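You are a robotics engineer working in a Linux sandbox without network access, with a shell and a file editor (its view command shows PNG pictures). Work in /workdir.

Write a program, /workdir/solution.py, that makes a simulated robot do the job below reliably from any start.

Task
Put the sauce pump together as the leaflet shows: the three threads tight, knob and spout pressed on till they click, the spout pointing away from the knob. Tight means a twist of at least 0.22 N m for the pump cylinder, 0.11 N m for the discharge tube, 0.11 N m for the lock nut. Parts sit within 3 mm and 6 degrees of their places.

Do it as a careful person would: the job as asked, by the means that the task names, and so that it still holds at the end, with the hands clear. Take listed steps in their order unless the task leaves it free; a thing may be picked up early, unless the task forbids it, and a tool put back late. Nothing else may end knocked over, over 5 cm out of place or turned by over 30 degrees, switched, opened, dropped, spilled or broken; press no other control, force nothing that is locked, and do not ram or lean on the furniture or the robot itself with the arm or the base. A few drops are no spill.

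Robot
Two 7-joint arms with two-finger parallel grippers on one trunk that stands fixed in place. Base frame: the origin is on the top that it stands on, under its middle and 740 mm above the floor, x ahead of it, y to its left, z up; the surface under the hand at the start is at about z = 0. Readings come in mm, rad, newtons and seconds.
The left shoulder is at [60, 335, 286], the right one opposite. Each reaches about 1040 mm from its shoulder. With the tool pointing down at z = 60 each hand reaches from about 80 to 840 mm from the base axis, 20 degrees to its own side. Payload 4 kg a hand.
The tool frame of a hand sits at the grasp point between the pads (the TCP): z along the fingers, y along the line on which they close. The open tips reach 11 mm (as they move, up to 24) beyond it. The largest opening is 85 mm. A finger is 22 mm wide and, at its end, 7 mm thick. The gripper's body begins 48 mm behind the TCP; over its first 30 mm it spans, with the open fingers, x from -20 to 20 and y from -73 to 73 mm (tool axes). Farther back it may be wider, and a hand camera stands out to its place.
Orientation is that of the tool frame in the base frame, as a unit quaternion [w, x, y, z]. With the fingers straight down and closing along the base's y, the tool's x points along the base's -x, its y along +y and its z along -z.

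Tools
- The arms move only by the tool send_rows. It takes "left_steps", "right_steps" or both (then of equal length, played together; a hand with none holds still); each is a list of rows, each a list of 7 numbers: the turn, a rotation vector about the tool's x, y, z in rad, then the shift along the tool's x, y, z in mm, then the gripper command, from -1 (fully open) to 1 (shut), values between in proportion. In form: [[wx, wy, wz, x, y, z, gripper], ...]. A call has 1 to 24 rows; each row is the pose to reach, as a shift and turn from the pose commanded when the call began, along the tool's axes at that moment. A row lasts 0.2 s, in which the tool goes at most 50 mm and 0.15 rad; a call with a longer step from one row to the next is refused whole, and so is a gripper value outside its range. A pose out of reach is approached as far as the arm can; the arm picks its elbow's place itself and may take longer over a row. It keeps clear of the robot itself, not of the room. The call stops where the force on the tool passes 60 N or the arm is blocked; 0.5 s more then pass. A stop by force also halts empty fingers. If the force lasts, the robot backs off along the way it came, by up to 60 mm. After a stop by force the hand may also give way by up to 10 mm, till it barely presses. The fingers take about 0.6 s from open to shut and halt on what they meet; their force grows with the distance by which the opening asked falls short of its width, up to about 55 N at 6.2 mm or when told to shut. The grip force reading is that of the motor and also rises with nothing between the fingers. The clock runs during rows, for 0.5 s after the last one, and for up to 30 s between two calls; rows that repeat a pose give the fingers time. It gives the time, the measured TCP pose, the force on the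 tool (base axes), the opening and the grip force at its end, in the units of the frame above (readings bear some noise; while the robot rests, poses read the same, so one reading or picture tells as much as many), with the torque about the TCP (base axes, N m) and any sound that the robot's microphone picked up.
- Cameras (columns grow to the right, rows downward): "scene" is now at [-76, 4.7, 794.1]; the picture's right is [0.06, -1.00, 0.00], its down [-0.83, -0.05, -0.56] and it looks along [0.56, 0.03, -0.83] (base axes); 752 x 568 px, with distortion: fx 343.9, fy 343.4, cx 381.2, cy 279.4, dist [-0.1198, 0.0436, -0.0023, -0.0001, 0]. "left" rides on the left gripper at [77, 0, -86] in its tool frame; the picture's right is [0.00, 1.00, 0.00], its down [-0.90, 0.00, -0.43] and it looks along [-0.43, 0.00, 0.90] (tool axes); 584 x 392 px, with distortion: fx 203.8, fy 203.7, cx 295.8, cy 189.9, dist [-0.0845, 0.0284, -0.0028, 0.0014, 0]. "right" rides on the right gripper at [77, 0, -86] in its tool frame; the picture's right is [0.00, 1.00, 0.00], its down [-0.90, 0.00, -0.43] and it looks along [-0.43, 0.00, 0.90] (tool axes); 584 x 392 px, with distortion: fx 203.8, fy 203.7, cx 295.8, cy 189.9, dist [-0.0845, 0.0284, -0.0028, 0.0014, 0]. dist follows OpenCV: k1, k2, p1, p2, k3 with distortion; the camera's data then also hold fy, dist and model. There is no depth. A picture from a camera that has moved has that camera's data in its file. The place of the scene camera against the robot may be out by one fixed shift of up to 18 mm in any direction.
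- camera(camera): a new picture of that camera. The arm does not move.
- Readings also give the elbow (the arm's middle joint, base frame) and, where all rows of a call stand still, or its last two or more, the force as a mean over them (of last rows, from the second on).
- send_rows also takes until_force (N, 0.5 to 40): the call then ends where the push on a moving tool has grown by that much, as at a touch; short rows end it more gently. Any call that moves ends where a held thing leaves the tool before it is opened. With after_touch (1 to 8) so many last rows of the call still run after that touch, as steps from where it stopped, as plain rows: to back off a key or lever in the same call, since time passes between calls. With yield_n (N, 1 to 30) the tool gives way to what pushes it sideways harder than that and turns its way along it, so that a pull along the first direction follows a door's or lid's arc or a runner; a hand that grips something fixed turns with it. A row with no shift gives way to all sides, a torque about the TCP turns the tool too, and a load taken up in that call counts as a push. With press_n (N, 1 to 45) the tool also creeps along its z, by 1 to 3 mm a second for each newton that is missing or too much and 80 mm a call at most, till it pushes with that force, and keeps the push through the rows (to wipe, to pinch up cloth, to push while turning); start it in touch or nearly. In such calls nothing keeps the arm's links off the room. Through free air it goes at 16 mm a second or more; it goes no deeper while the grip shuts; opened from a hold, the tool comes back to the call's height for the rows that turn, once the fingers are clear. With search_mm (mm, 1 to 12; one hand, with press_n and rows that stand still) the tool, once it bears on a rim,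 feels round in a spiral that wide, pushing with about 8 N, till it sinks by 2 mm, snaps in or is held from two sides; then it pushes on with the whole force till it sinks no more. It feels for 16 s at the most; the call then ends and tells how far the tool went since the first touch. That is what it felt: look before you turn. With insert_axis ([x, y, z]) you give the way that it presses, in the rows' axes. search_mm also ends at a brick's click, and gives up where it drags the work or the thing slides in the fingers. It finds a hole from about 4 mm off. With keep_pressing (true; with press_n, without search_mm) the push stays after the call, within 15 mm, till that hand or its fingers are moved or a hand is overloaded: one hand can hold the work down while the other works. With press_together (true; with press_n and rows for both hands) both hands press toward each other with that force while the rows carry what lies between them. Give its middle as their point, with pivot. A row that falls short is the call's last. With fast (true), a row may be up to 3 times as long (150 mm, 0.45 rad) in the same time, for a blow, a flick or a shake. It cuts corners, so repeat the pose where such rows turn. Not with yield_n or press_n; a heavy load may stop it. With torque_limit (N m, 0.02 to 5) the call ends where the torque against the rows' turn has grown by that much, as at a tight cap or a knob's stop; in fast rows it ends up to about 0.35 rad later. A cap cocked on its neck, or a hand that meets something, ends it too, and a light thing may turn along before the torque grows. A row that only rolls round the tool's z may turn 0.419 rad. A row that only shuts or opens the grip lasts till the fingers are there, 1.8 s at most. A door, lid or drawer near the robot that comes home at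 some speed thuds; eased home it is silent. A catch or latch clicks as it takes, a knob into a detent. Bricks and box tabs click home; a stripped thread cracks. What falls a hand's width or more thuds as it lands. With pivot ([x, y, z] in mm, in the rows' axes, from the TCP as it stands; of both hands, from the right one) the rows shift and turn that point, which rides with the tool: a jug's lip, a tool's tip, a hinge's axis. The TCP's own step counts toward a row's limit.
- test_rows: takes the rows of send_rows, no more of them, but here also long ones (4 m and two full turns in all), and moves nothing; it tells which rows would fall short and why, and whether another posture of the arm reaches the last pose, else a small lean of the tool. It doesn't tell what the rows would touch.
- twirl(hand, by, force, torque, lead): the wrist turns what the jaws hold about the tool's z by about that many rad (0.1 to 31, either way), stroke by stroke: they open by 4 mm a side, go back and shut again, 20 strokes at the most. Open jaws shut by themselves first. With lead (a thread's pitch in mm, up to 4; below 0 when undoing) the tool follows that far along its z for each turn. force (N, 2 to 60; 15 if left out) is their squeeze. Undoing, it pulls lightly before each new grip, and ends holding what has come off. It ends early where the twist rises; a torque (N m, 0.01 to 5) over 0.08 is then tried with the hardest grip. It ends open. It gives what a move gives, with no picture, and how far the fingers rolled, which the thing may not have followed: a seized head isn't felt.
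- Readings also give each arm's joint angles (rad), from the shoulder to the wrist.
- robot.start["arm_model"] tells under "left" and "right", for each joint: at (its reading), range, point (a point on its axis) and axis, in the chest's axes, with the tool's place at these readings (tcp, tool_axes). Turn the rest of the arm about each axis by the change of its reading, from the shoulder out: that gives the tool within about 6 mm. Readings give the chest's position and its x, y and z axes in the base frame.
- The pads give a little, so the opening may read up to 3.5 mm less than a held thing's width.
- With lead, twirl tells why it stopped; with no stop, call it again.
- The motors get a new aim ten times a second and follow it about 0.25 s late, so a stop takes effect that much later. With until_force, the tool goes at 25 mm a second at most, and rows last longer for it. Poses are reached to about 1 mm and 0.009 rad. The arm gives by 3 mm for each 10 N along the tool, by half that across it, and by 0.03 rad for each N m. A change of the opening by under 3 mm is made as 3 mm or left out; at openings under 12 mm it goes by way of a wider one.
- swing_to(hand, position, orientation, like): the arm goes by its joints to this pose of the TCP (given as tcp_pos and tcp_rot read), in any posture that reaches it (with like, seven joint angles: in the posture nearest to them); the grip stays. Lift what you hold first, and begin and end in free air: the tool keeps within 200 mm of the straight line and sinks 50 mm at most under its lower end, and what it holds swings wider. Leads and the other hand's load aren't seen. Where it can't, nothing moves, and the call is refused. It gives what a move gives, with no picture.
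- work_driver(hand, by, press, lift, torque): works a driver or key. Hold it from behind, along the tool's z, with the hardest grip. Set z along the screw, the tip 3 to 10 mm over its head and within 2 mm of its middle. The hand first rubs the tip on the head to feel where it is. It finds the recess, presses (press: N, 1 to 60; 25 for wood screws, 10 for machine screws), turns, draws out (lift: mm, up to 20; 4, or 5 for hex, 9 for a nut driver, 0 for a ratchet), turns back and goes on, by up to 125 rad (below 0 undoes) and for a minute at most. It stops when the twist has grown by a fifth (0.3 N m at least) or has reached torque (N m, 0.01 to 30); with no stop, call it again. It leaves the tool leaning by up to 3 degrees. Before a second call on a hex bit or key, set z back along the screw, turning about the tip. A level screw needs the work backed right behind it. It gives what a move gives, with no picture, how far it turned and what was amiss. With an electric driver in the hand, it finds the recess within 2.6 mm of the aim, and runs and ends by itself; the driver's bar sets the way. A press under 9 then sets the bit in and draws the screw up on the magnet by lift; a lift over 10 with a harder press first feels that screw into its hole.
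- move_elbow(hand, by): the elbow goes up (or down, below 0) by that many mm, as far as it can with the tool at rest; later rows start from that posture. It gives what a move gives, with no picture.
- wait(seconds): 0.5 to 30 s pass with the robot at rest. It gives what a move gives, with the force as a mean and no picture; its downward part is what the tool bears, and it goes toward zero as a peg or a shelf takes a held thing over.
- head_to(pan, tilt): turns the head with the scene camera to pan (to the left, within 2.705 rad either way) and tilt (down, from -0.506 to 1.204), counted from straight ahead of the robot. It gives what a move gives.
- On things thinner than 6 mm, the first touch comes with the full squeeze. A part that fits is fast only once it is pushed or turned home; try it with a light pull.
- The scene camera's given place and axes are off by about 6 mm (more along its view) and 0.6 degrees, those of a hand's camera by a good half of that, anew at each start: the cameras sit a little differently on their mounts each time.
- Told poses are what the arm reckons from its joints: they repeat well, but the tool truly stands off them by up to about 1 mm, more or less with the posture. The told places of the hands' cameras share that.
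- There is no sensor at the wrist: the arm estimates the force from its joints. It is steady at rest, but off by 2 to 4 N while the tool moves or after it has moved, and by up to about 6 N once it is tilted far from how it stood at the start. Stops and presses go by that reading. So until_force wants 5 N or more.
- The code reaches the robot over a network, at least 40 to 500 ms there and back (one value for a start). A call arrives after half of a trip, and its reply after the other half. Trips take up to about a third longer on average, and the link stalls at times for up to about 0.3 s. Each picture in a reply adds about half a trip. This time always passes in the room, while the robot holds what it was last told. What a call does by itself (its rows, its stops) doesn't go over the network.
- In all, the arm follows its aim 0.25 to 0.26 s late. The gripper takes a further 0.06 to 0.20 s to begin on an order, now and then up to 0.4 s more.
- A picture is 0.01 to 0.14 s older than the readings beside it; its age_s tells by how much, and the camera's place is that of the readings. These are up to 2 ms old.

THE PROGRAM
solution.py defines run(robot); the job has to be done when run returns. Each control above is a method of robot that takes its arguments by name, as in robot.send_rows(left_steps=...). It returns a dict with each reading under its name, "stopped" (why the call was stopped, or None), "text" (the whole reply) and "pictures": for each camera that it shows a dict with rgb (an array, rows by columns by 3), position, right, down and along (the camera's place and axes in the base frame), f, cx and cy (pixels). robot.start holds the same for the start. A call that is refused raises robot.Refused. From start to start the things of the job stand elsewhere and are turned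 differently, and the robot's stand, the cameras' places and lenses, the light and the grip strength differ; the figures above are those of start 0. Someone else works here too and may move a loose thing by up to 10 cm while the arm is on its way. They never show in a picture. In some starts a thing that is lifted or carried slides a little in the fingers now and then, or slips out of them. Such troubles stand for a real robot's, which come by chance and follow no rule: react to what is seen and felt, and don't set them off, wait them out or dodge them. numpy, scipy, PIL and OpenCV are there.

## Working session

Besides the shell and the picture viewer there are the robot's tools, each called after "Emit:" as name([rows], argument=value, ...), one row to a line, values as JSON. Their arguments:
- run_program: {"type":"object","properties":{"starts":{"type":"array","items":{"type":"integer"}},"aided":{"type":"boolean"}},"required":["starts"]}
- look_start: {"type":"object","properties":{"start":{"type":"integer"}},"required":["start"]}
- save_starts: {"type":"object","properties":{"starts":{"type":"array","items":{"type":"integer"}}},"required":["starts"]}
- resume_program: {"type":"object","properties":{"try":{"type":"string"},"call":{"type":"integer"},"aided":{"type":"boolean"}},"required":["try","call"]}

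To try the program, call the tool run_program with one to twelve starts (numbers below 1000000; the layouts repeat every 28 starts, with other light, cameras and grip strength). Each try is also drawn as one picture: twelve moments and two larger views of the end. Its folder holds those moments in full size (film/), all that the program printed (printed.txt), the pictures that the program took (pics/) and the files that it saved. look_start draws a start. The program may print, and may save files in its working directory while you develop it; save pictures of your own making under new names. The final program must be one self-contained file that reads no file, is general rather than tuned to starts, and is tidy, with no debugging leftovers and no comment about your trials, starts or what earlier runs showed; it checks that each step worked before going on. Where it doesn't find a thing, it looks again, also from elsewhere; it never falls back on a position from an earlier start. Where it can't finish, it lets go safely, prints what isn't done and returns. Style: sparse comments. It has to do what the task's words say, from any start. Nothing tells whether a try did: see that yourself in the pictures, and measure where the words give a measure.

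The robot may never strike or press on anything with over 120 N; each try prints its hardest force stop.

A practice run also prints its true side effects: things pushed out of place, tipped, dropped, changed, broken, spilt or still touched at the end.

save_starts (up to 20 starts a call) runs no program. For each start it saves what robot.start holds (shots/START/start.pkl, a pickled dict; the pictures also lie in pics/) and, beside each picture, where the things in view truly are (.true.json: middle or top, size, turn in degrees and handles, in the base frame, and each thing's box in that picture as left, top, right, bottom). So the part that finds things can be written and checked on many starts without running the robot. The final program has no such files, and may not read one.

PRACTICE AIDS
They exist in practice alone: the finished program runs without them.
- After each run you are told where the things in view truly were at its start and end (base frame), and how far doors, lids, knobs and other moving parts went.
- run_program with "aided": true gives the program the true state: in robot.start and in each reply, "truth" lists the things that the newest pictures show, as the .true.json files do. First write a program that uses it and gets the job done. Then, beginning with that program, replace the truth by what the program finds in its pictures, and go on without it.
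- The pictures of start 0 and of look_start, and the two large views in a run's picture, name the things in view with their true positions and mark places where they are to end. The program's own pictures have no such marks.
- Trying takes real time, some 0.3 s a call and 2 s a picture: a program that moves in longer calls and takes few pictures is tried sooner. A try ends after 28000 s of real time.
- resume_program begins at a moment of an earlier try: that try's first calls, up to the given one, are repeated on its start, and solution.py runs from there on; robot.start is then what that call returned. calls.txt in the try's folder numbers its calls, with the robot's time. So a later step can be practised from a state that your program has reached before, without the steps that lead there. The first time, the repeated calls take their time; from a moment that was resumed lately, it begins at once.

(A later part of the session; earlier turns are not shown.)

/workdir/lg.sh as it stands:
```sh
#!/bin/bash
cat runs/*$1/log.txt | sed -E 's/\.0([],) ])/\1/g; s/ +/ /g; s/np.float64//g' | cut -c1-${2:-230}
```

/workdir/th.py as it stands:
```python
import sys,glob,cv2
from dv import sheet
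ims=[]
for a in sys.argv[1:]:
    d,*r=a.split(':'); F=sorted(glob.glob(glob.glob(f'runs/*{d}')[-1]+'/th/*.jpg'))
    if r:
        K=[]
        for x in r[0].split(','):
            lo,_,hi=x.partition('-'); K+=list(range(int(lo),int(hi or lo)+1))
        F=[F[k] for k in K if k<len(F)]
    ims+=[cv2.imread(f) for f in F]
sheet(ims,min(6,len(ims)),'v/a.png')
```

Emit:
run_program(starts=[123,124,125,126,127,128,129,130,131,132,133,134])

```text
start 123: the program ran to its end; ended at 3079 s after 1635 calls; force stops 0; side effects: none; picture: runs/059_start123/film.png
truly, at the start (base frame, mm): large valve ball middle [810.0, -97.0, 20.0], turned 72.0 degrees; small valve ball middle [460.0, -89.0, 19.0], turned 151.0 degrees; cylinder seal middle [671.0, -28.0, 23.0], turned 135.0 degrees; plunger middle [707.0, -200.0, 96.0], turned -23.0 degrees; bridge plate middle [455.0, 230.0, 24.0], turned 135.0 degrees; guide bush middle [562.0, -182.0, 20.0], turned 95.0 degrees; gauging collar middle [772.0, -108.0, 22.0], turned 135.0 degrees; gauging collar middle [726.0, -154.0, 22.0], turned 135.0 degrees; return spring middle [603.0, -131.0, 37.0], turned -29.0 degrees; spring washer middle [536.0, 106.0, 24.0], turned 135.0 degrees; pump cylinder middle [505.0, -118.0, 32.0], turned 112.0 degrees; discharge tube middle [414.0, 49.0, 25.0], turned -14.0 degrees; lock nut middle [350.0, 20.0, 18.0], turned -80.0 degrees; pump knob middle [645.0, 96.0, 28.0], turned 64.0 degrees; pump spout middle [238.0, 106.0, 15.0], turned 123.0 degrees; pump body middle [504.0, -10.0, 25.0], turned 135.0 degrees
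truly, at the end (base frame, mm): cylinder seal middle [521.0, -26.0, 28.0], turned 84.0 degrees; plunger middle [521.0, -25.0, 134.0], turned -6.0 degrees; bridge plate middle [461.0, -11.0, 119.0], turned 57.0 degrees; gauging collar middle [521.0, -26.0, 94.0], turned -174.0 degrees; return spring middle [522.0, -27.0, 124.0], turned -2.0 degrees; spring washer middle [521.0, -26.0, 151.0], turned 110.0 degrees; pump cylinder middle [521.0, -26.0, 73.0], turned 48.0 degrees; discharge tube middle [481.0, 22.0, 94.0], turned -40.0 degrees; lock nut middle [481.0, 22.0, 127.0], turned -150.0 degrees; pump knob middle [521.0, -25.0, 224.0], turned 50.0 degrees; pump spout middle [463.0, 44.0, 171.0], turned 130.0 degrees; sauce pump leaflet middle [304.0, -224.0, 133.0], turned 126.0 degrees
blue ball: the blue ball slipped from the fingers
blue ball: the blue ball is not on the pump
discharge tube: the discharge tube slipped from the fingers
bridge plate: the pump's place is uncertain
bridge plate: the bridge plate slipped from the fingers
guide bush: the guide bush slipped from the fingers
guide bush: the guide bush is not to be found
first collar: the first collar is not to be found
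second collar: the second collar is not to be found
spring: the spring slipped from the fingers
spring: the spring is not on the pump
spring: the spring is not to be found
washer: the washer is not to be found
DONE ['the guide bush is hard to see on the pump, though it lies nowhere else', 'the first collar is hard to see on the pump, though it lies nowhere else', 'the second collar is hard to see on the pump, though it lies nowhere else', 'the spring is hard to see on the pump, though it lies nowhere else', 'the washer is hard to see on the pump, though it lies nowhere else']

start 124: the program ran to its end; ended at 3190 s after 1661 calls; force stops 0; side effects: none; picture: runs/059_start124/film.png
truly, at the start (base frame, mm): large valve ball middle [484.0, -5.0, 20.0], turned -151.0 degrees; small valve ball middle [530.0, -49.0, 19.0], turned -97.0 degrees; cylinder seal middle [651.0, -99.0, 23.0], turned 135.0 degrees; plunger middle [738.0, -118.0, 96.0], turned 171.0 degrees; bridge plate middle [435.0, 159.0, 24.0], turned 135.0 degrees; guide bush middle [559.0, -244.0, 20.0], turned -34.0 degrees; gauging collar middle [752.0, -179.0, 22.0], turned 135.0 degrees; gauging collar middle [706.0, -225.0, 22.0], turned 135.0 degrees; return spring middle [581.0, 49.0, 37.0], turned -128.0 degrees; spring washer middle [516.0, 36.0, 24.0], turned 135.0 degrees; pump cylinder middle [536.0, -177.0, 33.0], turned -149.0 degrees; discharge tube middle [234.0, 41.0, 23.0], turned -177.0 degrees; lock nut middle [547.0, 87.0, 18.0], turned -74.0 degrees; pump knob middle [330.0, -54.0, 28.0], turned 177.0 degrees; pump spout middle [441.0, -152.0, 21.0], turned 9.0 degrees; sauce pump leaflet middle [244.0, -205.0, 133.0], turned 135.0 degrees
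truly, at the end (base frame, mm): cylinder seal middle [505.0, -99.0, 28.0], turned 81.0 degrees; plunger middle [505.0, -99.0, 134.0], turned -80.0 degrees; bridge plate middle [489.0, -82.0, 119.0], turned 132.0 degrees; guide bush middle [505.0, -99.0, 124.0], turned -61.0 degrees; gauging collar middle [505.0, -99.0, 146.0], turned 108.0 degrees; gauging collar middle [504.0, -98.0, 136.0], turned 126.0 degrees; return spring middle [505.0, -99.0, 176.0], turned -161.0 degrees; spring washer middle [505.0, -98.0, 203.0], turned 113.0 degrees; pump cylinder middle [505.0, -98.0, 73.0], turned 2.0 degrees; discharge tube middle [463.0, -52.0, 94.0], turned -58.0 degrees; lock nut middle [463.0, -52.0, 127.0], turned -85.0 degrees; pump knob middle [505.0, -99.0, 224.0], turned 128.0 degrees; pump spout middle [444.0, -32.0, 171.0], turned 133.0 degrees
white ball: the white ball does not sit in the fingers as it should
seal: the seal is not on the pump
seal: the seal could not be brought into the hand
seal: the seal could not be brought into the hand
seal: the seal is not to be found
seal: the seal is not to be found
DONE []

start 125: the program ran to its end; ended at 276 s after 128 calls; force stops 0; side effects: none; picture: runs/059_start125/film.png
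truly, at the start (base frame, mm): large valve ball middle [612.0, 122.0, 20.0], turned -28.0 degrees; small valve ball middle [527.0, 164.0, 19.0], turned 15.0 degrees; cylinder seal middle [651.0, -28.0, 23.0], turned 135.0 degrees; plunger middle [548.0, -354.0, 11.0], turned -48.0 degrees; bridge plate middle [435.0, 230.0, 24.0], turned 135.0 degrees; guide bush middle [494.0, -147.0, 20.0], turned 92.0 degrees; gauging collar middle [752.0, -108.0, 22.0], turned 135.0 degrees; gauging collar middle [706.0, -154.0, 22.0], turned 135.0 degrees; return spring middle [515.0, 46.0, 37.0], turned 45.0 degrees; spring washer middle [516.0, 106.0, 24.0], turned 135.0 degrees; pump cylinder middle [442.0, -71.0, 32.0], turned 144.0 degrees; discharge tube middle [236.0, 125.0, 23.0], turned -177.0 degrees; lock nut middle [383.0, -40.0, 18.0], turned -21.0 degrees; pump knob middle [382.0, 89.0, 28.0], turned 88.0 degrees; pump spout middle [346.0, 23.0, 19.0], turned 50.0 degrees; sauce pump leaflet middle [258.0, -163.0, 133.0], turned 139.0 degrees
truly, at the end (base frame, mm): large valve ball middle [502.0, -28.0, 34.0], turned -26.0 degrees; small valve ball middle [457.0, 16.0, 33.0], turned 15.0 degrees; cylinder seal middle [610.0, -20.0, 15.0], turned 95.0 degrees; plunger middle [548.0, -354.0, 11.0], turned -48.0 degrees; bridge plate middle [435.0, 230.0, 24.0], turned 135.0 degrees; guide bush middle [494.0, -147.0, 20.0], turned 92.0 degrees; gauging collar middle [752.0, -108.0, 22.0], turned 135.0 degrees; gauging collar middle [706.0, -154.0, 22.0], turned 135.0 degrees; return spring middle [515.0, 46.0, 37.0], turned 45.0 degrees; spring washer middle [516.0, 106.0, 24.0], turned 135.0 degrees; pump cylinder middle [442.0, -71.0, 32.0], turned 144.0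 degrees; discharge tube middle [236.0, 125.0, 23.0], turned -179.0 degrees; lock nut middle [383.0, -40.0, 18.0], turned -21.0 degrees; pump knob middle [382.0, 89.0, 28.0], turned 88.0 degrees; pump spout middle [346.0, 23.0, 19.0], turned 50.0 degrees
seal: the seal does not sit in the fingers as it should
seal: there is no room to put the seal down
seal: there is no room to put the seal down
seal: there is no room to put the seal down
seal: there is no room to put the seal down
seal: there is no room to put the seal down
seal: there is no room to put the seal down
seal: there is no room to put the seal down
n g
    try: r=f(s,*a,**k)
           ~^^^^^^^^^^
  File "solution.py", line 2277, in carry_out
    raise Trouble(f"the {name} could not be mounted")
<run_path>.Trouble: the seal could not be mounted

start 126: the program ran to its end; ended at 2094 s after 1208 calls; force stops 0; side effects: none; picture: runs/059_start126/film.png
truly, at the start (base frame, mm): large valve ball middle [658.0, 30.0, 20.0], turned 15.0 degrees; small valve ball middle [648.0, -88.0, 19.0], turned -36.0 degrees; cylinder seal middle [686.0, -63.0, 23.0], turned 135.0 degrees; plunger middle [599.0, -34.0, 96.0], turned -137.0 degrees; bridge plate middle [470.0, 195.0, 24.0], turned 135.0 degrees; guide bush middle [794.0, -88.0, 20.0], turned -81.0 degrees; gauging collar middle [787.0, -143.0, 22.0], turned 135.0 degrees; gauging collar middle [741.0, -189.0, 22.0], turned 135.0 degrees; return spring middle [855.0, -76.0, 8.0], turned 139.0 degrees; spring washer middle [552.0, 71.0, 24.0], turned 135.0 degrees; pump cylinder middle [612.0, 101.0, 32.0], turned -101.0 degrees; discharge tube middle [311.0, 131.0, 25.0], turned 132.0 degrees; lock nut middle [539.0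, -209.0, 14.0], turned -32.0 degrees; pump knob middle [392.0, 127.0, 28.0], turned -130.0 degrees; pump spout middle [458.0, -102.0, 20.0], turned 19.0 degrees; sauce pump leaflet middle [295.0, -194.0, 133.0], turned 132.0 degrees
truly, at the end (base frame, mm): cylinder seal middle [538.0, -62.0, 28.0], turned 117.0 degrees; plunger middle [538.0, -62.0, 134.0], turned -140.0 degrees; bridge plate middle [522.0, -45.0, 119.0], turned 131.0 degrees; guide bush middle [538.0, -62.0, 124.0], turned -39.0 degrees; gauging collar middle [538.0, -62.0, 146.0], turned 113.0 degrees; gauging collar middle [538.0, -62.0, 136.0], turned 135.0 degrees; return spring middle [537.0, -62.0, 176.0], turned 14.0 degrees; spring washer middle [538.0, -62.0, 203.0], turned 171.0 degrees; pump cylinder middle [538.0, -61.0, 73.0], turned -92.0 degrees; discharge tube middle [497.0, -15.0, 94.0], turned -82.0 degrees; lock nut middle [497.0, -15.0, 127.0], turned -130.0 degrees; pump knob middle [538.0, -62.0, 224.0], turned -129.0 degrees; pump spout middle [478.0, 6.0, 171.0], turned 132.0 degrees
DONE []

start 127: the program ran to its end; ended at 2489 s after 1242 calls; force stops 0; side effects: none; picture: runs/059_start127/film.png
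truly, at the start (base frame, mm): large valve ball middle [605.0, -152.0, 20.0], turned -60.0 degrees; small valve ball middle [644.0, -241.0, 19.0], turned -175.0 degrees; cylinder seal middle [651.0, -28.0, 23.0], turned 135.0 degrees; plunger middle [578.0, -224.0, 96.0], turned 58.0 degrees; bridge plate middle [435.0, 230.0, 24.0], turned 135.0 degrees; guide bush middle [578.0, 4.0, 20.0], turned 112.0 degrees; gauging collar middle [752.0, -108.0, 22.0], turned 135.0 degrees; gauging collar middle [706.0, -154.0, 22.0], turned 135.0 degrees; return spring middle [649.0, -148.0, 37.0], turned 23.0 degrees; spring washer middle [516.0, 106.0, 24.0], turned 135.0 degrees; pump cylinder middle [520.0, -175.0, 32.0], turned 136.0 degrees; discharge tube middle [526.0, 56.0, 25.0], turned 56.0 degrees; lock nut middle [571.0, -99.0, 18.0], turned -169.0 degrees; pump knob middle [568.0, 147.0, 28.0], turned 157.0 degrees; pump spout middle [288.0, 78.0, 18.0], turned 73.0 degrees; sauce pump leaflet middle [282.0, -175.0, 133.0], turned 130.0 degrees
truly, at the end (base frame, mm): cylinder seal middle [505.0, -28.0, 28.0], turned 153.0 degrees; plunger middle [506.0, -28.0, 134.0], turned 78.0 degrees; bridge plate middle [489.0, -11.0, 119.0], turned 134.0 degrees; guide bush middle [506.0, -28.0, 124.0], turned 109.0 degrees; gauging collar middle [506.0, -28.0, 146.0], turned 173.0 degrees; gauging collar middle [506.0, -28.0, 136.0], turned -160.0 degrees; return spring middle [505.0, -28.0, 176.0], turned 40.0 degrees; spring washer middle [506.0, -28.0, 203.0], turned 111.0 degrees; pump cylinder middle [505.0, -28.0, 73.0], turned -59.0 degrees; discharge tube middle [462.0, 17.0, 94.0], turned -79.0 degrees; lock nut middle [462.0, 17.0, 127.0], turned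 -133.0 degrees; pump knob middle [506.0, -28.0, 224.0], turned 156.0 degrees; pump spout middle [443.0, 37.0, 171.0], turned 134.0 degrees
seal: the seal does not sit in the fingers as it should
seal: no hand can take the seal
cylinder: the left arm found no way to [364. 157. 111.]
DONE []

start 128: the program ran to its end; ended at 2133 s after 1160 calls; force stops 0; side effects: none; picture: runs/059_start128/film.png
truly, at the start (base frame, mm): large valve ball middle [560.0, -169.0, 20.0], turned -177.0 degrees; cylinder seal middle [686.0, -63.0, 23.0], turned 135.0 degrees; plunger middle [646.0, 43.0, 96.0], turned 11.0 degrees; bridge plate middle [470.0, 195.0, 24.0], turned 135.0 degrees; guide bush middle [802.0, -207.0, 13.0], turned -138.0 degrees; gauging collar middle [787.0, -143.0, 22.0], turned 135.0 degrees; gauging collar middle [741.0, -189.0, 22.0], turned 135.0 degrees; return spring middle [414.0, -66.0, 37.0], turned 48.0 degrees; spring washer middle [552.0, 71.0, 24.0], turned 135.0 degrees; pump cylinder middle [506.0, -134.0, 33.0], turned 45.0 degrees; discharge tube middle [386.0, 112.0, 25.0], turned 71.0 degrees; lock nut middle [318.0, 1.0, 13.0], turned 128.0 degrees; pump knob middle [317.0, 155.0, 28.0], turned 111.0 degrees; pump spout middle [531.0, 108.0, 21.0], turned 62.0 degrees; sauce pump leaflet middle [361.0, -244.0, 133.0], turned 138.0 degrees; pump body middle [520.0, -46.0, 25.0], turned 135.0 degrees
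truly, at the end (base frame, mm): cylinder seal middle [536.0, -61.0, 28.0], turned 89.0 degrees; plunger middle [536.0, -62.0, 134.0], turned -35.0 degrees; bridge plate middle [520.0, -46.0, 119.0], turned 133.0 degrees; guide bush middle [536.0, -62.0, 124.0], turned -74.0 degrees; gauging collar middle [536.0, -62.0, 146.0], turned -179.0 degrees; gauging collar middle [536.0, -62.0, 136.0], turned 178.0 degrees; return spring middle [536.0, -62.0, 176.0], turned -3.0 degrees; spring washer middle [536.0, -62.0, 203.0], turned 111.0 degrees; pump cylinder middle [537.0, -62.0, 73.0], turned 122.0 degrees; discharge tube middle [494.0, -17.0, 94.0], turned -81.0 degrees; lock nut middle [494.0, -17.0, 127.0], turned 88.0 degrees; pump knob middle [536.0, -62.0, 224.0], turned 64.0 degrees; pump spout middle [475.0, 3.0, 171.0], turned 134.0 degrees; sauce pump leaflet middle [361.0, -244.0, 133.0], turned 138.0 degrees
lock nut: the lock nut slipped from the fingers
lock nut: the lock nut slipped from the fingers
lock nut: the lock nut slid over its thread
DONE []

start 129: the program ran to its end; ended at 1758 s after 984 calls; force stops 0; side effects: none; picture: runs/059_start129/film.png
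truly, at the start (base frame, mm): large valve ball middle [429.0, 159.0, 20.0], turned -129.0 degrees; small valve ball middle [680.0, -154.0, 19.0], turned -179.0 degrees; cylinder seal middle [671.0, -28.0, 23.0], turned 135.0 degrees; plunger middle [606.0, 0.0, 96.0], turned -83.0 degrees; bridge plate middle [455.0, 230.0, 24.0], turned 135.0 degrees; guide bush middle [574.0, -72.0, 20.0], turned 58.0 degrees; gauging collar middle [772.0, -108.0, 22.0], turned 135.0 degrees; gauging collar middle [726.0, -154.0, 22.0], turned 135.0 degrees; return spring middle [562.0, -121.0, 37.0], turned 108.0 degrees; spring washer middle [536.0, 106.0, 24.0], turned 135.0 degrees; pump cylinder middle [600.0, -161.0, 33.0], turned 148.0 degrees; discharge tube middle [505.0, -147.0, 23.0], turned -115.0 degrees; lock nut middle [501.0, 129.0, 18.0], turned -153.0 degrees; pump knob middle [424.0, 50.0, 28.0], turned 51.0 degrees; pump spout middle [276.0, 73.0, 16.0], turned -4.0 degrees; sauce pump leaflet middle [367.0, -253.0, 133.0], turned 134.0 degrees
truly, at the end (base frame, mm): cylinder seal middle [523.0, -25.0, 28.0], turned 144.0 degrees; plunger middle [523.0, -25.0, 134.0], turned -65.0 degrees; bridge plate middle [508.0, -7.0, 119.0], turned 131.0 degrees; guide bush middle [523.0, -25.0, 124.0], turned -12.0 degrees; gauging collar middle [523.0, -25.0, 146.0], turned 106.0 degrees; gauging collar middle [523.0, -25.0, 136.0], turned 130.0 degrees; return spring middle [523.0, -26.0, 176.0], turned 125.0 degrees; spring washer middle [523.0, -25.0, 203.0], turned 151.0 degrees; pump cylinder middle [523.0, -25.0, 73.0], turned -167.0 degrees; discharge tube middle [482.0, 22.0, 94.0], turned 19.0 degrees; lock nut middle [482.0, 22.0, 127.0], turned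 -165.0 degrees; pump knob middle [523.0, -25.0, 224.0], turned 70.0 degrees; pump spout middle [464.0, 43.0, 171.0], turned 131.0 degrees; sauce pump leaflet middle [367.0, -253.0, 133.0], turned 134.0 degrees
DONE []

start 130: the program ran to its end; ended at 2083 s after 1071 calls; force stops 0; side effects: none; picture: runs/059_start130/film.png
truly, at the start (base frame, mm): large valve ball middle [629.0, 87.0, 20.0], turned 116.0 degrees; small valve ball middle [523.0, -152.0, 19.0], turned -36.0 degrees; cylinder seal middle [580.0, 43.0, 23.0], turned 135.0 degrees; plunger middle [485.0, -123.0, 96.0], turned -106.0 degrees; bridge plate middle [364.0, 301.0, 24.0], turned 135.0 degrees; guide bush middle [556.0, -218.0, 13.0], turned 44.0 degrees; gauging collar middle [681.0, -37.0, 22.0], turned 135.0 degrees; gauging collar middle [635.0, -83.0, 22.0], turned 135.0 degrees; return spring middle [508.0, 213.0, 37.0], turned -109.0 degrees; spring washer middle [445.0, 177.0, 24.0], turned 135.0 degrees; pump cylinder middle [699.0, 22.0, 32.0], turned 123.0 degrees; discharge tube middle [500.0, -29.0, 25.0], turned 80.0 degrees; lock nut middle [358.0, 137.0, 18.0], turned 93.0 degrees; pump knob middle [372.0, -22.0, 28.0], turned 83.0 degrees; pump spout middle [272.0, 237.0, 21.0], turned -18.0 degrees; pump drying board middle [445.0, 92.0, 13.0], turned 135.0 degrees
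truly, at the end (base frame, mm): cylinder seal middle [436.0, 41.0, 28.0], turned 114.0 degrees; plunger middle [435.0, 40.0, 134.0], turned -83.0 degrees; bridge plate middle [421.0, 59.0, 119.0], turned 131.0 degrees; guide bush middle [467.0, -76.0, 20.0], turned 3.0 degrees; gauging collar middle [682.0, -38.0, 22.0], turned 135.0 degrees; gauging collar middle [636.0, -84.0, 22.0], turned 135.0 degrees; return spring middle [509.0, 213.0, 37.0], turned -109.0 degrees; spring washer middle [446.0, 177.0, 24.0], turned 135.0 degrees; pump cylinder middle [435.0, 40.0, 73.0], turned -162.0 degrees; discharge tube middle [395.0, 88.0, 94.0], turned 97.0 degrees; lock nut middle [395.0, 88.0, 127.0], turned 141.0 degrees; pump knob middle [373.0, -23.0, 28.0], turned 83.0 degrees; pump spout middle [272.0, 236.0, 21.0], turned -18.0 degrees
blue ball: the blue ball slipped from the fingers
blue ball: the blue ball is not on the pump
plunger: the plunger slipped from the fingers
lock nut: the lock nut slipped from the fingers
guide bush: the guide bush does not sit in the fingers as it should
guide bush: the guide bush slipped from the fingers
guide bush: no hand can take the guide bush
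guide bush: no hand can take the guide bush
guide bush: no hand can take the guide bush
guide bush: no hand can take the guide bush
guide bush: no hand can take the guide bush
guide bush: no hand can take the guide bush
  try: r=f(s,*a,**k)
           ~^^^^^^^^^^
  File "solution.py", line 2277, in carry_out
    raise Trouble(f"the {name} could not be mounted")
<run_path>.Trouble: the guide bush could not be mounted

start 131: the program ran to its end; ended at 1838 s after 1149 calls; force stops 0; side effects: none; picture: runs/059_start131/film.png
truly, at the start (base frame, mm): large valve ball middle [507.0, -101.0, 20.0], turned -151.0 degrees; small valve ball middle [378.0, 42.0, 19.0], turned -21.0 degrees; cylinder seal middle [651.0, -28.0, 23.0], turned 135.0 degrees; plunger middle [709.0, 17.0, 96.0], turned -70.0 degrees; bridge plate middle [435.0, 230.0, 24.0], turned 135.0 degrees; guide bush middle [673.0, -253.0, 13.0], turned 63.0 degrees; gauging collar middle [752.0, -108.0, 22.0], turned 135.0 degrees; gauging collar middle [706.0, -154.0, 22.0], turned 135.0 degrees; return spring middle [676.0, -198.0, 37.0], turned -8.0 degrees; spring washer middle [516.0, 106.0, 24.0], turned 135.0 degrees; pump cylinder middle [598.0, -102.0, 33.0], turned 104.0 degrees; discharge tube middle [639.0, 101.0, 23.0], turned 112.0 degrees; lock nut middle [399.0, 81.0, 18.0], turned -5.0 degrees; pump knob middle [368.0, 182.0, 28.0], turned 144.0 degrees; pump spout middle [308.0, 61.0, 20.0], turned 40.0 degrees; sauce pump leaflet middle [270.0, -194.0, 133.0], turned 128.0 degrees
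truly, at the end (base frame, mm): cylinder seal middle [507.0, -31.0, 28.0], turned -97.0 degrees; plunger middle [508.0, -31.0, 134.0], turned -9.0 degrees; bridge plate middle [493.0, -12.0, 119.0], turned 128.0 degrees; guide bush middle [508.0, -31.0, 124.0], turned 173.0 degrees; gauging collar middle [508.0, -31.0, 146.0], turned 126.0 degrees; gauging collar middle [508.0, -31.0, 136.0], turned -169.0 degrees; return spring middle [509.0, -31.0, 176.0], turned 18.0 degrees; spring washer middle [508.0, -30.0, 203.0], turned 103.0 degrees; pump cylinder middle [507.0, -30.0, 73.0], turned 150.0 degrees; discharge tube middle [469.0, 19.0, 94.0], turned 162.0 degrees; lock nut middle [469.0, 19.0, 127.0], turned -62.0 degrees; pump knob middle [508.0, -31.0, 224.0], turned 137.0 degrees; pump spout middle [451.0, 41.0, 171.0], turned 128.0 degrees
DONE []

start 132: the program ran to its end; ended at 1797 s after 1105 calls; force stops 0; side effects: none; picture: runs/059_start132/film.png
truly, at the start (base frame, mm): large valve ball middle [626.0, 54.0, 20.0], turned -12.0 degrees; small valve ball middle [431.0, -49.0, 19.0], turned -132.0 degrees; cylinder seal middle [651.0, -28.0, 23.0], turned 135.0 degrees; plunger middle [609.0, -71.0, 96.0], turned -154.0 degrees; bridge plate middle [435.0, 230.0, 24.0], turned 135.0 degrees; guide bush middle [529.0, -202.0, 13.0], turned 62.0 degrees; gauging collar middle [752.0, -108.0, 22.0], turned 135.0 degrees; gauging collar middle [706.0, -154.0, 22.0], turned 135.0 degrees; return spring middle [351.0, 4.0, 37.0], turned 16.0 degrees; spring washer middle [516.0, 106.0, 24.0], turned 135.0 degrees; pump cylinder middle [773.0, -52.0, 33.0], turned -104.0 degrees; discharge tube middle [268.0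, 90.0, 23.0], turned -104.0 degrees; lock nut middle [297.0, 22.0, 13.0], turned -42.0 degrees; pump knob middle [329.0, 237.0, 28.0], turned -159.0 degrees; pump spout middle [371.0, 131.0, 21.0], turned 135.0 degrees; sauce pump leaflet middle [361.0, -254.0, 133.0], turned 129.0 degrees
truly, at the end (base frame, mm): cylinder seal middle [503.0, -32.0, 28.0], turned 90.0 degrees; plunger middle [504.0, -31.0, 134.0], turned -156.0 degrees; bridge plate middle [486.0, -13.0, 119.0], turned 134.0 degrees; guide bush middle [504.0, -30.0, 124.0], turned 57.0 degrees; gauging collar middle [504.0, -30.0, 146.0], turned -173.0 degrees; gauging collar middle [504.0, -30.0, 136.0], turned -155.0 degrees; return spring middle [505.0, -31.0, 176.0], turned 12.0 degrees; spring washer middle [504.0, -30.0, 203.0], turned 136.0 degrees; pump cylinder middle [503.0, -31.0, 73.0], turned -171.0 degrees; discharge tube middle [460.0, 13.0, 94.0], turned 147.0 degrees; lock nut middle [460.0, 13.0, 127.0], turned 100.0 degrees; pump knob middle [504.0, -31.0, 224.0], turned 150.0 degrees; pump spout middle [440.0, 32.0, 171.0], turned 136.0 degrees; sauce pump leaflet middle [361.0, -254.0, 133.0], turned 129.0 degrees
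lock nut: the fingers met something at the lock nut
DONE []

start 133: the program ran to its end; ended at 3617 s after 3322 calls; force stops 0; side effects: none; picture: runs/059_start133/film.png
truly, at the start (base frame, mm): large valve ball middle [583.0, -248.0, 20.0], turned -168.0 degrees; small valve ball middle [620.0, -190.0, 19.0], turned 58.0 degrees; cylinder seal middle [580.0, -28.0, 23.0], turned 135.0 degrees; plunger middle [471.0, -188.0, 96.0], turned 61.0 degrees; bridge plate middle [364.0, 230.0, 24.0], turned 135.0 degrees; guide bush middle [730.0, -80.0, 20.0], turned -168.0 degrees; gauging collar middle [681.0, -108.0, 22.0], turned 135.0 degrees; gauging collar middle [635.0, -154.0, 22.0], turned 135.0 degrees; return spring middle [422.0, 168.0, 37.0], turned 18.0 degrees; spring washer middle [445.0, 106.0, 24.0], turned 135.0 degrees; pump cylinder middle [309.0, -16.0, 33.0], turned 17.0 degrees; discharge tube middle [476.0, 182.0, 23.0], turned 75.0 degrees; lock nut middle [184.0, 96.0, 18.0], turned -40.0 degrees; pump knob middle [233.0, 203.0, 28.0], turned 89.0 degrees; pump spout middle [537.0, 118.0, 18.0], turned -60.0 degrees; sauce pump leaflet middle [261.0, -221.0, 133.0], turned 135.0 degrees
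truly, at the end (base frame, mm): cylinder seal middle [418.0, -33.0, 28.0], turned -20.0 degrees; plunger middle [353.0, -50.0, 145.0], turned 44.0 degrees; bridge plate middle [421.0, -6.0, 124.0], turned 107.0 degrees; guide bush middle [430.0, -30.0, 136.0], turned -158.0 degrees; gauging collar middle [682.0, -107.0, 22.0], turned 135.0 degrees; gauging collar middle [636.0, -153.0, 22.0], turned 135.0 degrees; return spring middle [424.0, 169.0, 37.0], turned 17.0 degrees; spring washer middle [447.0, 107.0, 24.0], turned 135.0 degrees; pump cylinder middle [418.0, -34.0, 73.0], turned -133.0 degrees; discharge tube middle [410.0, 29.0, 94.0], turned -49.0 degrees; lock nut middle [410.0, 29.0, 130.0], turned 108.0 degrees; pump knob middle [235.0, 205.0, 28.0], turned 89.0 degrees; pump spout middle [539.0, 119.0, 18.0], turned -60.0 degrees
cylinder: the cylinder slipped from the fingers
cylinder: the cylinder did not come tight
cylinder: the cylinder did not come tight
cylinder: the cylinder did not come tight
bridge plate: the bridge plate is not on the pump
bridge plate: the bridge plate would not go down to its seat
bridge plate: the bridge plate would not go down to its seat
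bridge plate: the bridge plate would not go down to its seat
guide bush: the guide bush would not go down to its seat
guide bush: the guide bush would not go down to its seat
guide bush: the fingers met something at the guide bush
guide bush: the fingers met something at the guide bush
guide bush: the fingers met something at the guide bush
guide bush: the fingers met something at the guide bush
guide bush: the guide bush would not go down to its seat
guide bush: the guide bush would not go down to its seat
  try: r=f(s,*a,**k)
           ~^^^^^^^^^^
  File "solution.py", line 2277, in carry_out
    raise Trouble(f"the {name} could not be mounted")
<run_path>.Trouble: the guide bush could not be mounted

start 134: the program ran to its end; ended at 3025 s after 1062 calls; force stops 0; side effects: none; picture: runs/059_start134/film.png
truly, at the start (base frame, mm): large valve ball middle [540.0, 40.0, 20.0], turned 113.0 degrees; small valve ball middle [498.0, 118.0, 19.0], turned -158.0 degrees; cylinder seal middle [615.0, -63.0, 23.0], turned 135.0 degrees; plunger middle [488.0, -213.0, 96.0], turned 98.0 degrees; bridge plate middle [399.0, 195.0, 24.0], turned 135.0 degrees; guide bush middle [566.0, -107.0, 20.0], turned -134.0 degrees; gauging collar middle [716.0, -143.0, 22.0], turned 135.0 degrees; gauging collar middle [670.0, -189.0, 22.0], turned 135.0 degrees; return spring middle [796.0, -121.0, 25.0], turned 63.0 degrees; spring washer middle [481.0, 71.0, 24.0], turned 135.0 degrees; pump cylinder middle [622.0, -276.0, 32.0], turned 81.0 degrees; discharge tube middle [331.0, -16.0, 23.0], turned 144.0 degrees; lock nut middle [453.0, -153.0, 18.0], turned 24.0 degrees; pump knob middle [287.0, 33.0, 28.0], turned -23.0 degrees; pump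 spout middle [178.0, 95.0, 13.0], turned -55.0 degrees; sauce pump leaflet middle [239.0, -226.0, 133.0], turned 128.0 degrees
truly, at the end (base frame, mm): large valve ball middle [466.0, -63.0, 34.0], turned 111.0 degrees; cylinder seal middle [466.0, -64.0, 29.0], turned -180.0 degrees; plunger middle [488.0, -213.0, 96.0], turned 98.0 degrees; bridge plate middle [399.0, 195.0, 24.0], turned 135.0 degrees; guide bush middle [566.0, -107.0, 20.0], turned -134.0 degrees; gauging collar middle [716.0, -143.0, 22.0], turned 135.0 degrees; gauging collar middle [670.0, -189.0, 22.0], turned 135.0 degrees; return spring middle [796.0, -121.0, 25.0], turned 63.0 degrees; spring washer middle [481.0, 71.0, 24.0], turned 135.0 degrees; discharge tube middle [331.0, -16.0, 23.0], turned 144.0 degrees; lock nut middle [453.0, -153.0, 18.0], turned 24.0 degrees; pump knob middle [287.0, 33.0, 28.0], turned -23.0 degrees; pump spout middle [178.0, 95.0, 13.0], turned -55.0 degrees
cylinder: the cylinder slipped from the fingers
cylinder: the cylinder is not to be found
cylinder: the cylinder is not to be found
cylinder: the cylinder is not to be found
cylinder: the cylinder is not to be found
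cylinder: the cylinder is not to be found
cylinder: the cylinder could not be brought into the hand
cylinder: the cylinder is not to be found
    try: r=f(s,*a,**k)
           ~^^^^^^^^^^
  File "solution.py", line 2277, in carry_out
    raise Trouble(f"the {name} could not be mounted")
<run_path>.Trouble: the cylinder could not be mounted
```

```bash
cd /workdir; ./lg.sh 059_start123 200 | sed -n '/checkpoint plunger/,/checkpoint guide bush/p' | grep -v "stroke" | head -120
```

```text
[1020s c576] === checkpoint plunger
[1020s c576] plan bridge plate 0.3s right final w 56 pitch 0 tool tilt 1 -> 0 from [ 205.3 -135.7 23.4] t 0.8
[1029s c581] examine bridge plate 0.1s True [ 205.3 -134.5 23.5] t 0 like 0.98 th [85, 86]
[1036s c585] taken bridge plate width 56.0/56 now 56 grip 48.5
[1045s c589] pump 0.3s sup 0.61 moved 9.8 [1.1 7.7] -16 [87, 88]
[1052s c593] pump 0.3s sup 0.52 moved 9.3 [ 4.7 16.2] -29.9 [89, 90]
[1059s c597] pump 0.3s sup 0.53 moved 8.2 [ 9.7 22.8] -43 [91, 92]
[1059s c597] ! insert the pump's place is uncertain
[1059s c597] PRINT bridge plate: the pump's place is uncertain
[1059s c598] > send_rows {} stopped in row 14 (right hand): the held thing left the tool; 
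[1064s c598] PRINT bridge plate: the bridge plate slipped from the fingers
[1076s c607] search 1.1s 3 views; missing []
[1076s c607] plan bridge plate 0.2s right final w 56 pitch 0 tool tilt 9 -> 0 from [-84.9 -69.8 21.4] t 8.7
[1086s c612] examine bridge plate 0.2s True [-84.6 -70.3 23. ] t 11.1 like 1.01 th [93, 94]
[1093s c616] taken bridge plate width 56.0/56 now 56 grip 47.6
[1100s c620] pump 1.4s sup 0.22 moved 4.7 [ 7.6 18.6] -34.4 [95, 96]
[1100s c620] held bridge plate 0.57 d [0.51 0.37 0.74] [-0.2 -1.5 0.4] end [20.31 0.41 21.57] th 97
[1100s c620] mouth off (tool) [0. 0. 0.] [98]
[1111s c627] probe bridge plate sunk 1.9/48.5 end [ -0.1 -1. 216.6] F [-2. -1. -1.] 
[1122s c635] probe bridge plate sunk 50.1/48.5 end [ 1.4 -0.2 168.2] F [-1. -1. 1.] 
[1129s c641] probe bridge plate sunk -0.9/45 end [ 1.3 -0.6 161.9] F [-1. -1. 1.] 
[1136s c648] probe bridge plate sunk 0.0/45 end [ 2.9 -0.3 161. ] F [-1. -1. 2.] 
[1147s c655] probe bridge plate sunk 44.0/45 end [ -0. -0.3 116.9] F [-2. -2. 5.] 
[1156s c661] pump 1.7s sup 0.23 moved 1.2 [ 6.6 18.1] -32.8 [99, 100]
[1156s c661] inspect bridge plate like 0.75 d [ 1. 0.6 -2.4] rot [-0.4 -1.8 -2.8] [101, 102] True
[1163s c665] pump 1.8s sup 0.24 moved 1.3 [ 7.8 18.6] -33.2 [103, 104]
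[1163s c665] inspect bridge plate like 0.73 d [-0.2 -0.5 -2.1] rot [-1. -1.5 -2.6] [105, 106] True
[1171s c669] pump 1.8s sup 0.23 moved 0.7 [ 7.3 18.1] -32.5 [107, 108]
[1171s c669] inspect bridge plate like 0.73 d [ 0.1 0.8 -2. ] rot [-0.5 -1.4 -0.9] [109, 110] True
[1184s c677] swivel bridge plate 2.3 
[1191s c681] pump 1.8s sup 0.24 moved 0.9 [ 7.8 18.8] -34.5 [111, 112]
[1191s c681] inspect bridge plate like 0.72 d [ 0.1 -0.9 -1.6] rot [-0.6 -1.6 -1.3] [113, 114] True
[1199s c685] pump 1.9s sup 0.23 moved 0.2 [ 7.9 18.9] -34.1 [115, 116]
[1199s c685] inspect bridge plate like 0.73 d [-0.1 -0.2 -1.9] rot [-0.8 -1.6 -0.4] [117, 118] True
[1211s c691] swivel bridge plate 1.5 
[1218s c695] pump 1.9s sup 0.23 moved 0.8 [ 8.6 19.3] -35.3 [119, 120]
[1218s c695] inspect bridge plate like 0.75 d [-0.4 -1.2 -2.6] rot [-0.7 -2.1 -1.4] [121, 122] True
[1218s c695] true_plate hole [-24.5 -0.6 116. ] 
[1218s c695] 
[1218s c695] === checkpoint bridge plate
[1218s c695] plan lock nut 0.5s right final w 27.2 pitch 0 tool tilt 1 -> 0 from [131.1 87.7 18.4] t 0.8
[1231s c700] examine lock nut 0.5s True [131.1 89. 18. ] t 0 like 0.95 th [123, 124]
[1239s c704] taken lock nut width 28.0/27.2 now 28 grip 48.1
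[1245s c708] pump 1.7s sup 0.23 moved 2 [ 8.1 21.2] -38 [125, 126]
[1245s c708] held lock nut 0.65 d [-0.24 0.02 1.86] [ 0. -2.9 0. ] end [-1.12 -0.01 28.1 ] th 127
[1245s c708] mouth off (tool) [0.04 0.09 0. ] [128]
[1259s c716] probe lock nut sunk 32.8/32 end [ 38.8 -0.1 128.2] F [ 0. -0. 1.] 
[1267s c722] fast True
[1514s c913] tighten True need 0.05 M1 w28 g48 (-41.7); M10 w28 g48 (-42.3); M7 w28 g48 (-41.4); M5 w28 g47 (-39.4); M2 w28 g48 (-40); M-5 w28 g48 (-38.9); M-3 w28 g48 (-38.5); M-5 w28 g47 (-36.5); M-
[1525s c920] pump 1.7s sup 0.22 moved 9.7 [16.7 25.8] -51.8 [129, 130]
[1525s c920] inspect lock nut like 0.85 d [ 0. -0.2 0.4] rot [-0.4 -0.1 0. ] [131, 132] True
[1536s c924] pump 1.9s sup 0.57 moved 30.6 [ 2. -1.] -4.9 [133, 134]
[1536s c924] inspect bridge plate like 0.36 d [-2. -0. -1.6] rot [0.3 0.2 2.6] [135, 136] False
[1536s c924] true_plate hole [-24.5 -0.6 116. ] 
[1536s c924] 
[1536s c924] === checkpoint lock nut
[1536s c924] plan guide bush 2.0s right final w 28 pitch 25 tool tilt 25 -> 25 from [-162.2 80.3 19.7] t 0.8
[1550s c929] examine guide bush 0.6s True [-161.8 79.5 19.5] t 0 like 1.00 th [137, 138]
[1558s c933] taken guide bush width 28.0/28 now 28 grip 16.9
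[1558s c934] > send_rows {} stopped in row 9 (right hand): the held thing left the tool; 
[1560s c934] ! insert the guide bush slipped from the fingers
[1560s c934] PRINT guide bush: the guide bush slipped from the fingers
[1574s c943] search 1.2s 3 views; missing []
[1574s c943] plan guide bush 1.4s right final w 28 pitch 25 tool tilt 25 -> 25 from [-185.8 46.9 19.5] t 0.3
[1581s c948] examine guide bush 0.6s True [-186.4 46.9 19.5] t 0 like 1.17 th [139, 140]
[1593s c955] taken guide bush width 26.8/28 now 26.8 grip 17.5
[1603s c959] pump 1.5s sup 0.59 moved 0.5 [ 2.4 -0.6] -4.5 [141, 142]
[1603s c959] held guide bush 0.52 d [0.21 0.11 0.09] [-0. 1.1 -0. ] end [-4.19 0.14 30.76] th 143
[1603s c959] mouth off (tool) [0.2 0.33 0.09] [144]
[1620s c968] probe guide bush sunk 90.2/88.5 end [-24.6 -0.8 128.3] F [0. 0. 2.] 
[1627s c975] probe guide bush sunk 3.9/2.5 end [-24.3 0.8 117.1] F [-1. 1. 2.] 
[1638s c981] pump 1.5s sup 0.48 moved 0.7 [ 1.7 -0.7] -4.8 [145, 146]
[1638s c981] inspect guide bush like 0.38 d [ 0. -0.3 -0. ] rot [ 0. -0.1 0. ] [147, 148] False
[1648s c988] search 4.4s 3 views; missing ['guide bush']
[1721s c1018] search 6.8s 10 views; missing ['guide bush']
[1740s c1026] search 2.8s 3 views; missing ['guide bush']
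[1794s c1050] search 7.9s 9 views; missing ['guide bush']
[1812s c1057] search 6.5s 3 views; missing ['guide bush']
[1812s c1057] PRINT guide bush: the guide bush is not to be found
[1812s c1057] 
[1812s c1057] === checkpoint guide bush
```

```bash
cd /workdir && ./lg.sh 059_start123 200 | sed -n '/checkpoint cylinder/,/checkpoint plunger/p' | grep -E "pump|tighten|inspect|mouth|probe" ; python3 th.py 059_start123:81-84,87-92,95-96,99-102,133-136
```

```text
[818s c433] pump 0.3s sup 0.61 moved 0.1 [-1.4 0. ] -0.9 [67, 68]
[818s c433] mouth off (tool) [-0.12 0.01 -0. ] [70]
[828s c441] probe discharge tube sunk 5.8/7 end [38.8 0.7 32.2] F [-3. -3. 7.] 
[958s c541] tighten True need 0.14 M8 w23.6 g48 (-0.6); M8 w23.6 g48 (-0.7); M11 w23.6 g48 (-0.7); M13 w23.6 g48 (-0.9); M12 w23.6 g48 (-0.8); M18 w23.6 g47 (-0.9); M16 w23.6 g48 (-0.8); M13 w23.6 g48
[972s c549] pump 0.3s sup 0.55 moved 1.3 [-1.9 -1.2] -1.5 [71, 72]
[972s c549] inspect discharge tube like 1.31 d [ 0.6 -0.6 1.9] rot [-0. 0. 0.] [73, 74] True
[997s c562] pump 0.3s sup 0.67 moved 1.1 [-0.9 -1.7] -1.9 [77, 78]
[997s c562] mouth off (tool) [0.09 0.21 0. ] [80]
[1011s c570] probe plunger sunk 66.6/66 end [-24.2 -0.9 49.4] F [-1. -2. 2.] 
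[1020s c576] pump 0.3s sup 0.65 moved 0.2 [-1. -1.9] -1.8 [81, 82]
[1020s c576] inspect plunger like 1.34 d [ 0.5 -0.2 -0.2] rot [-0.2 -0. 0. ] [83, 84] True
```

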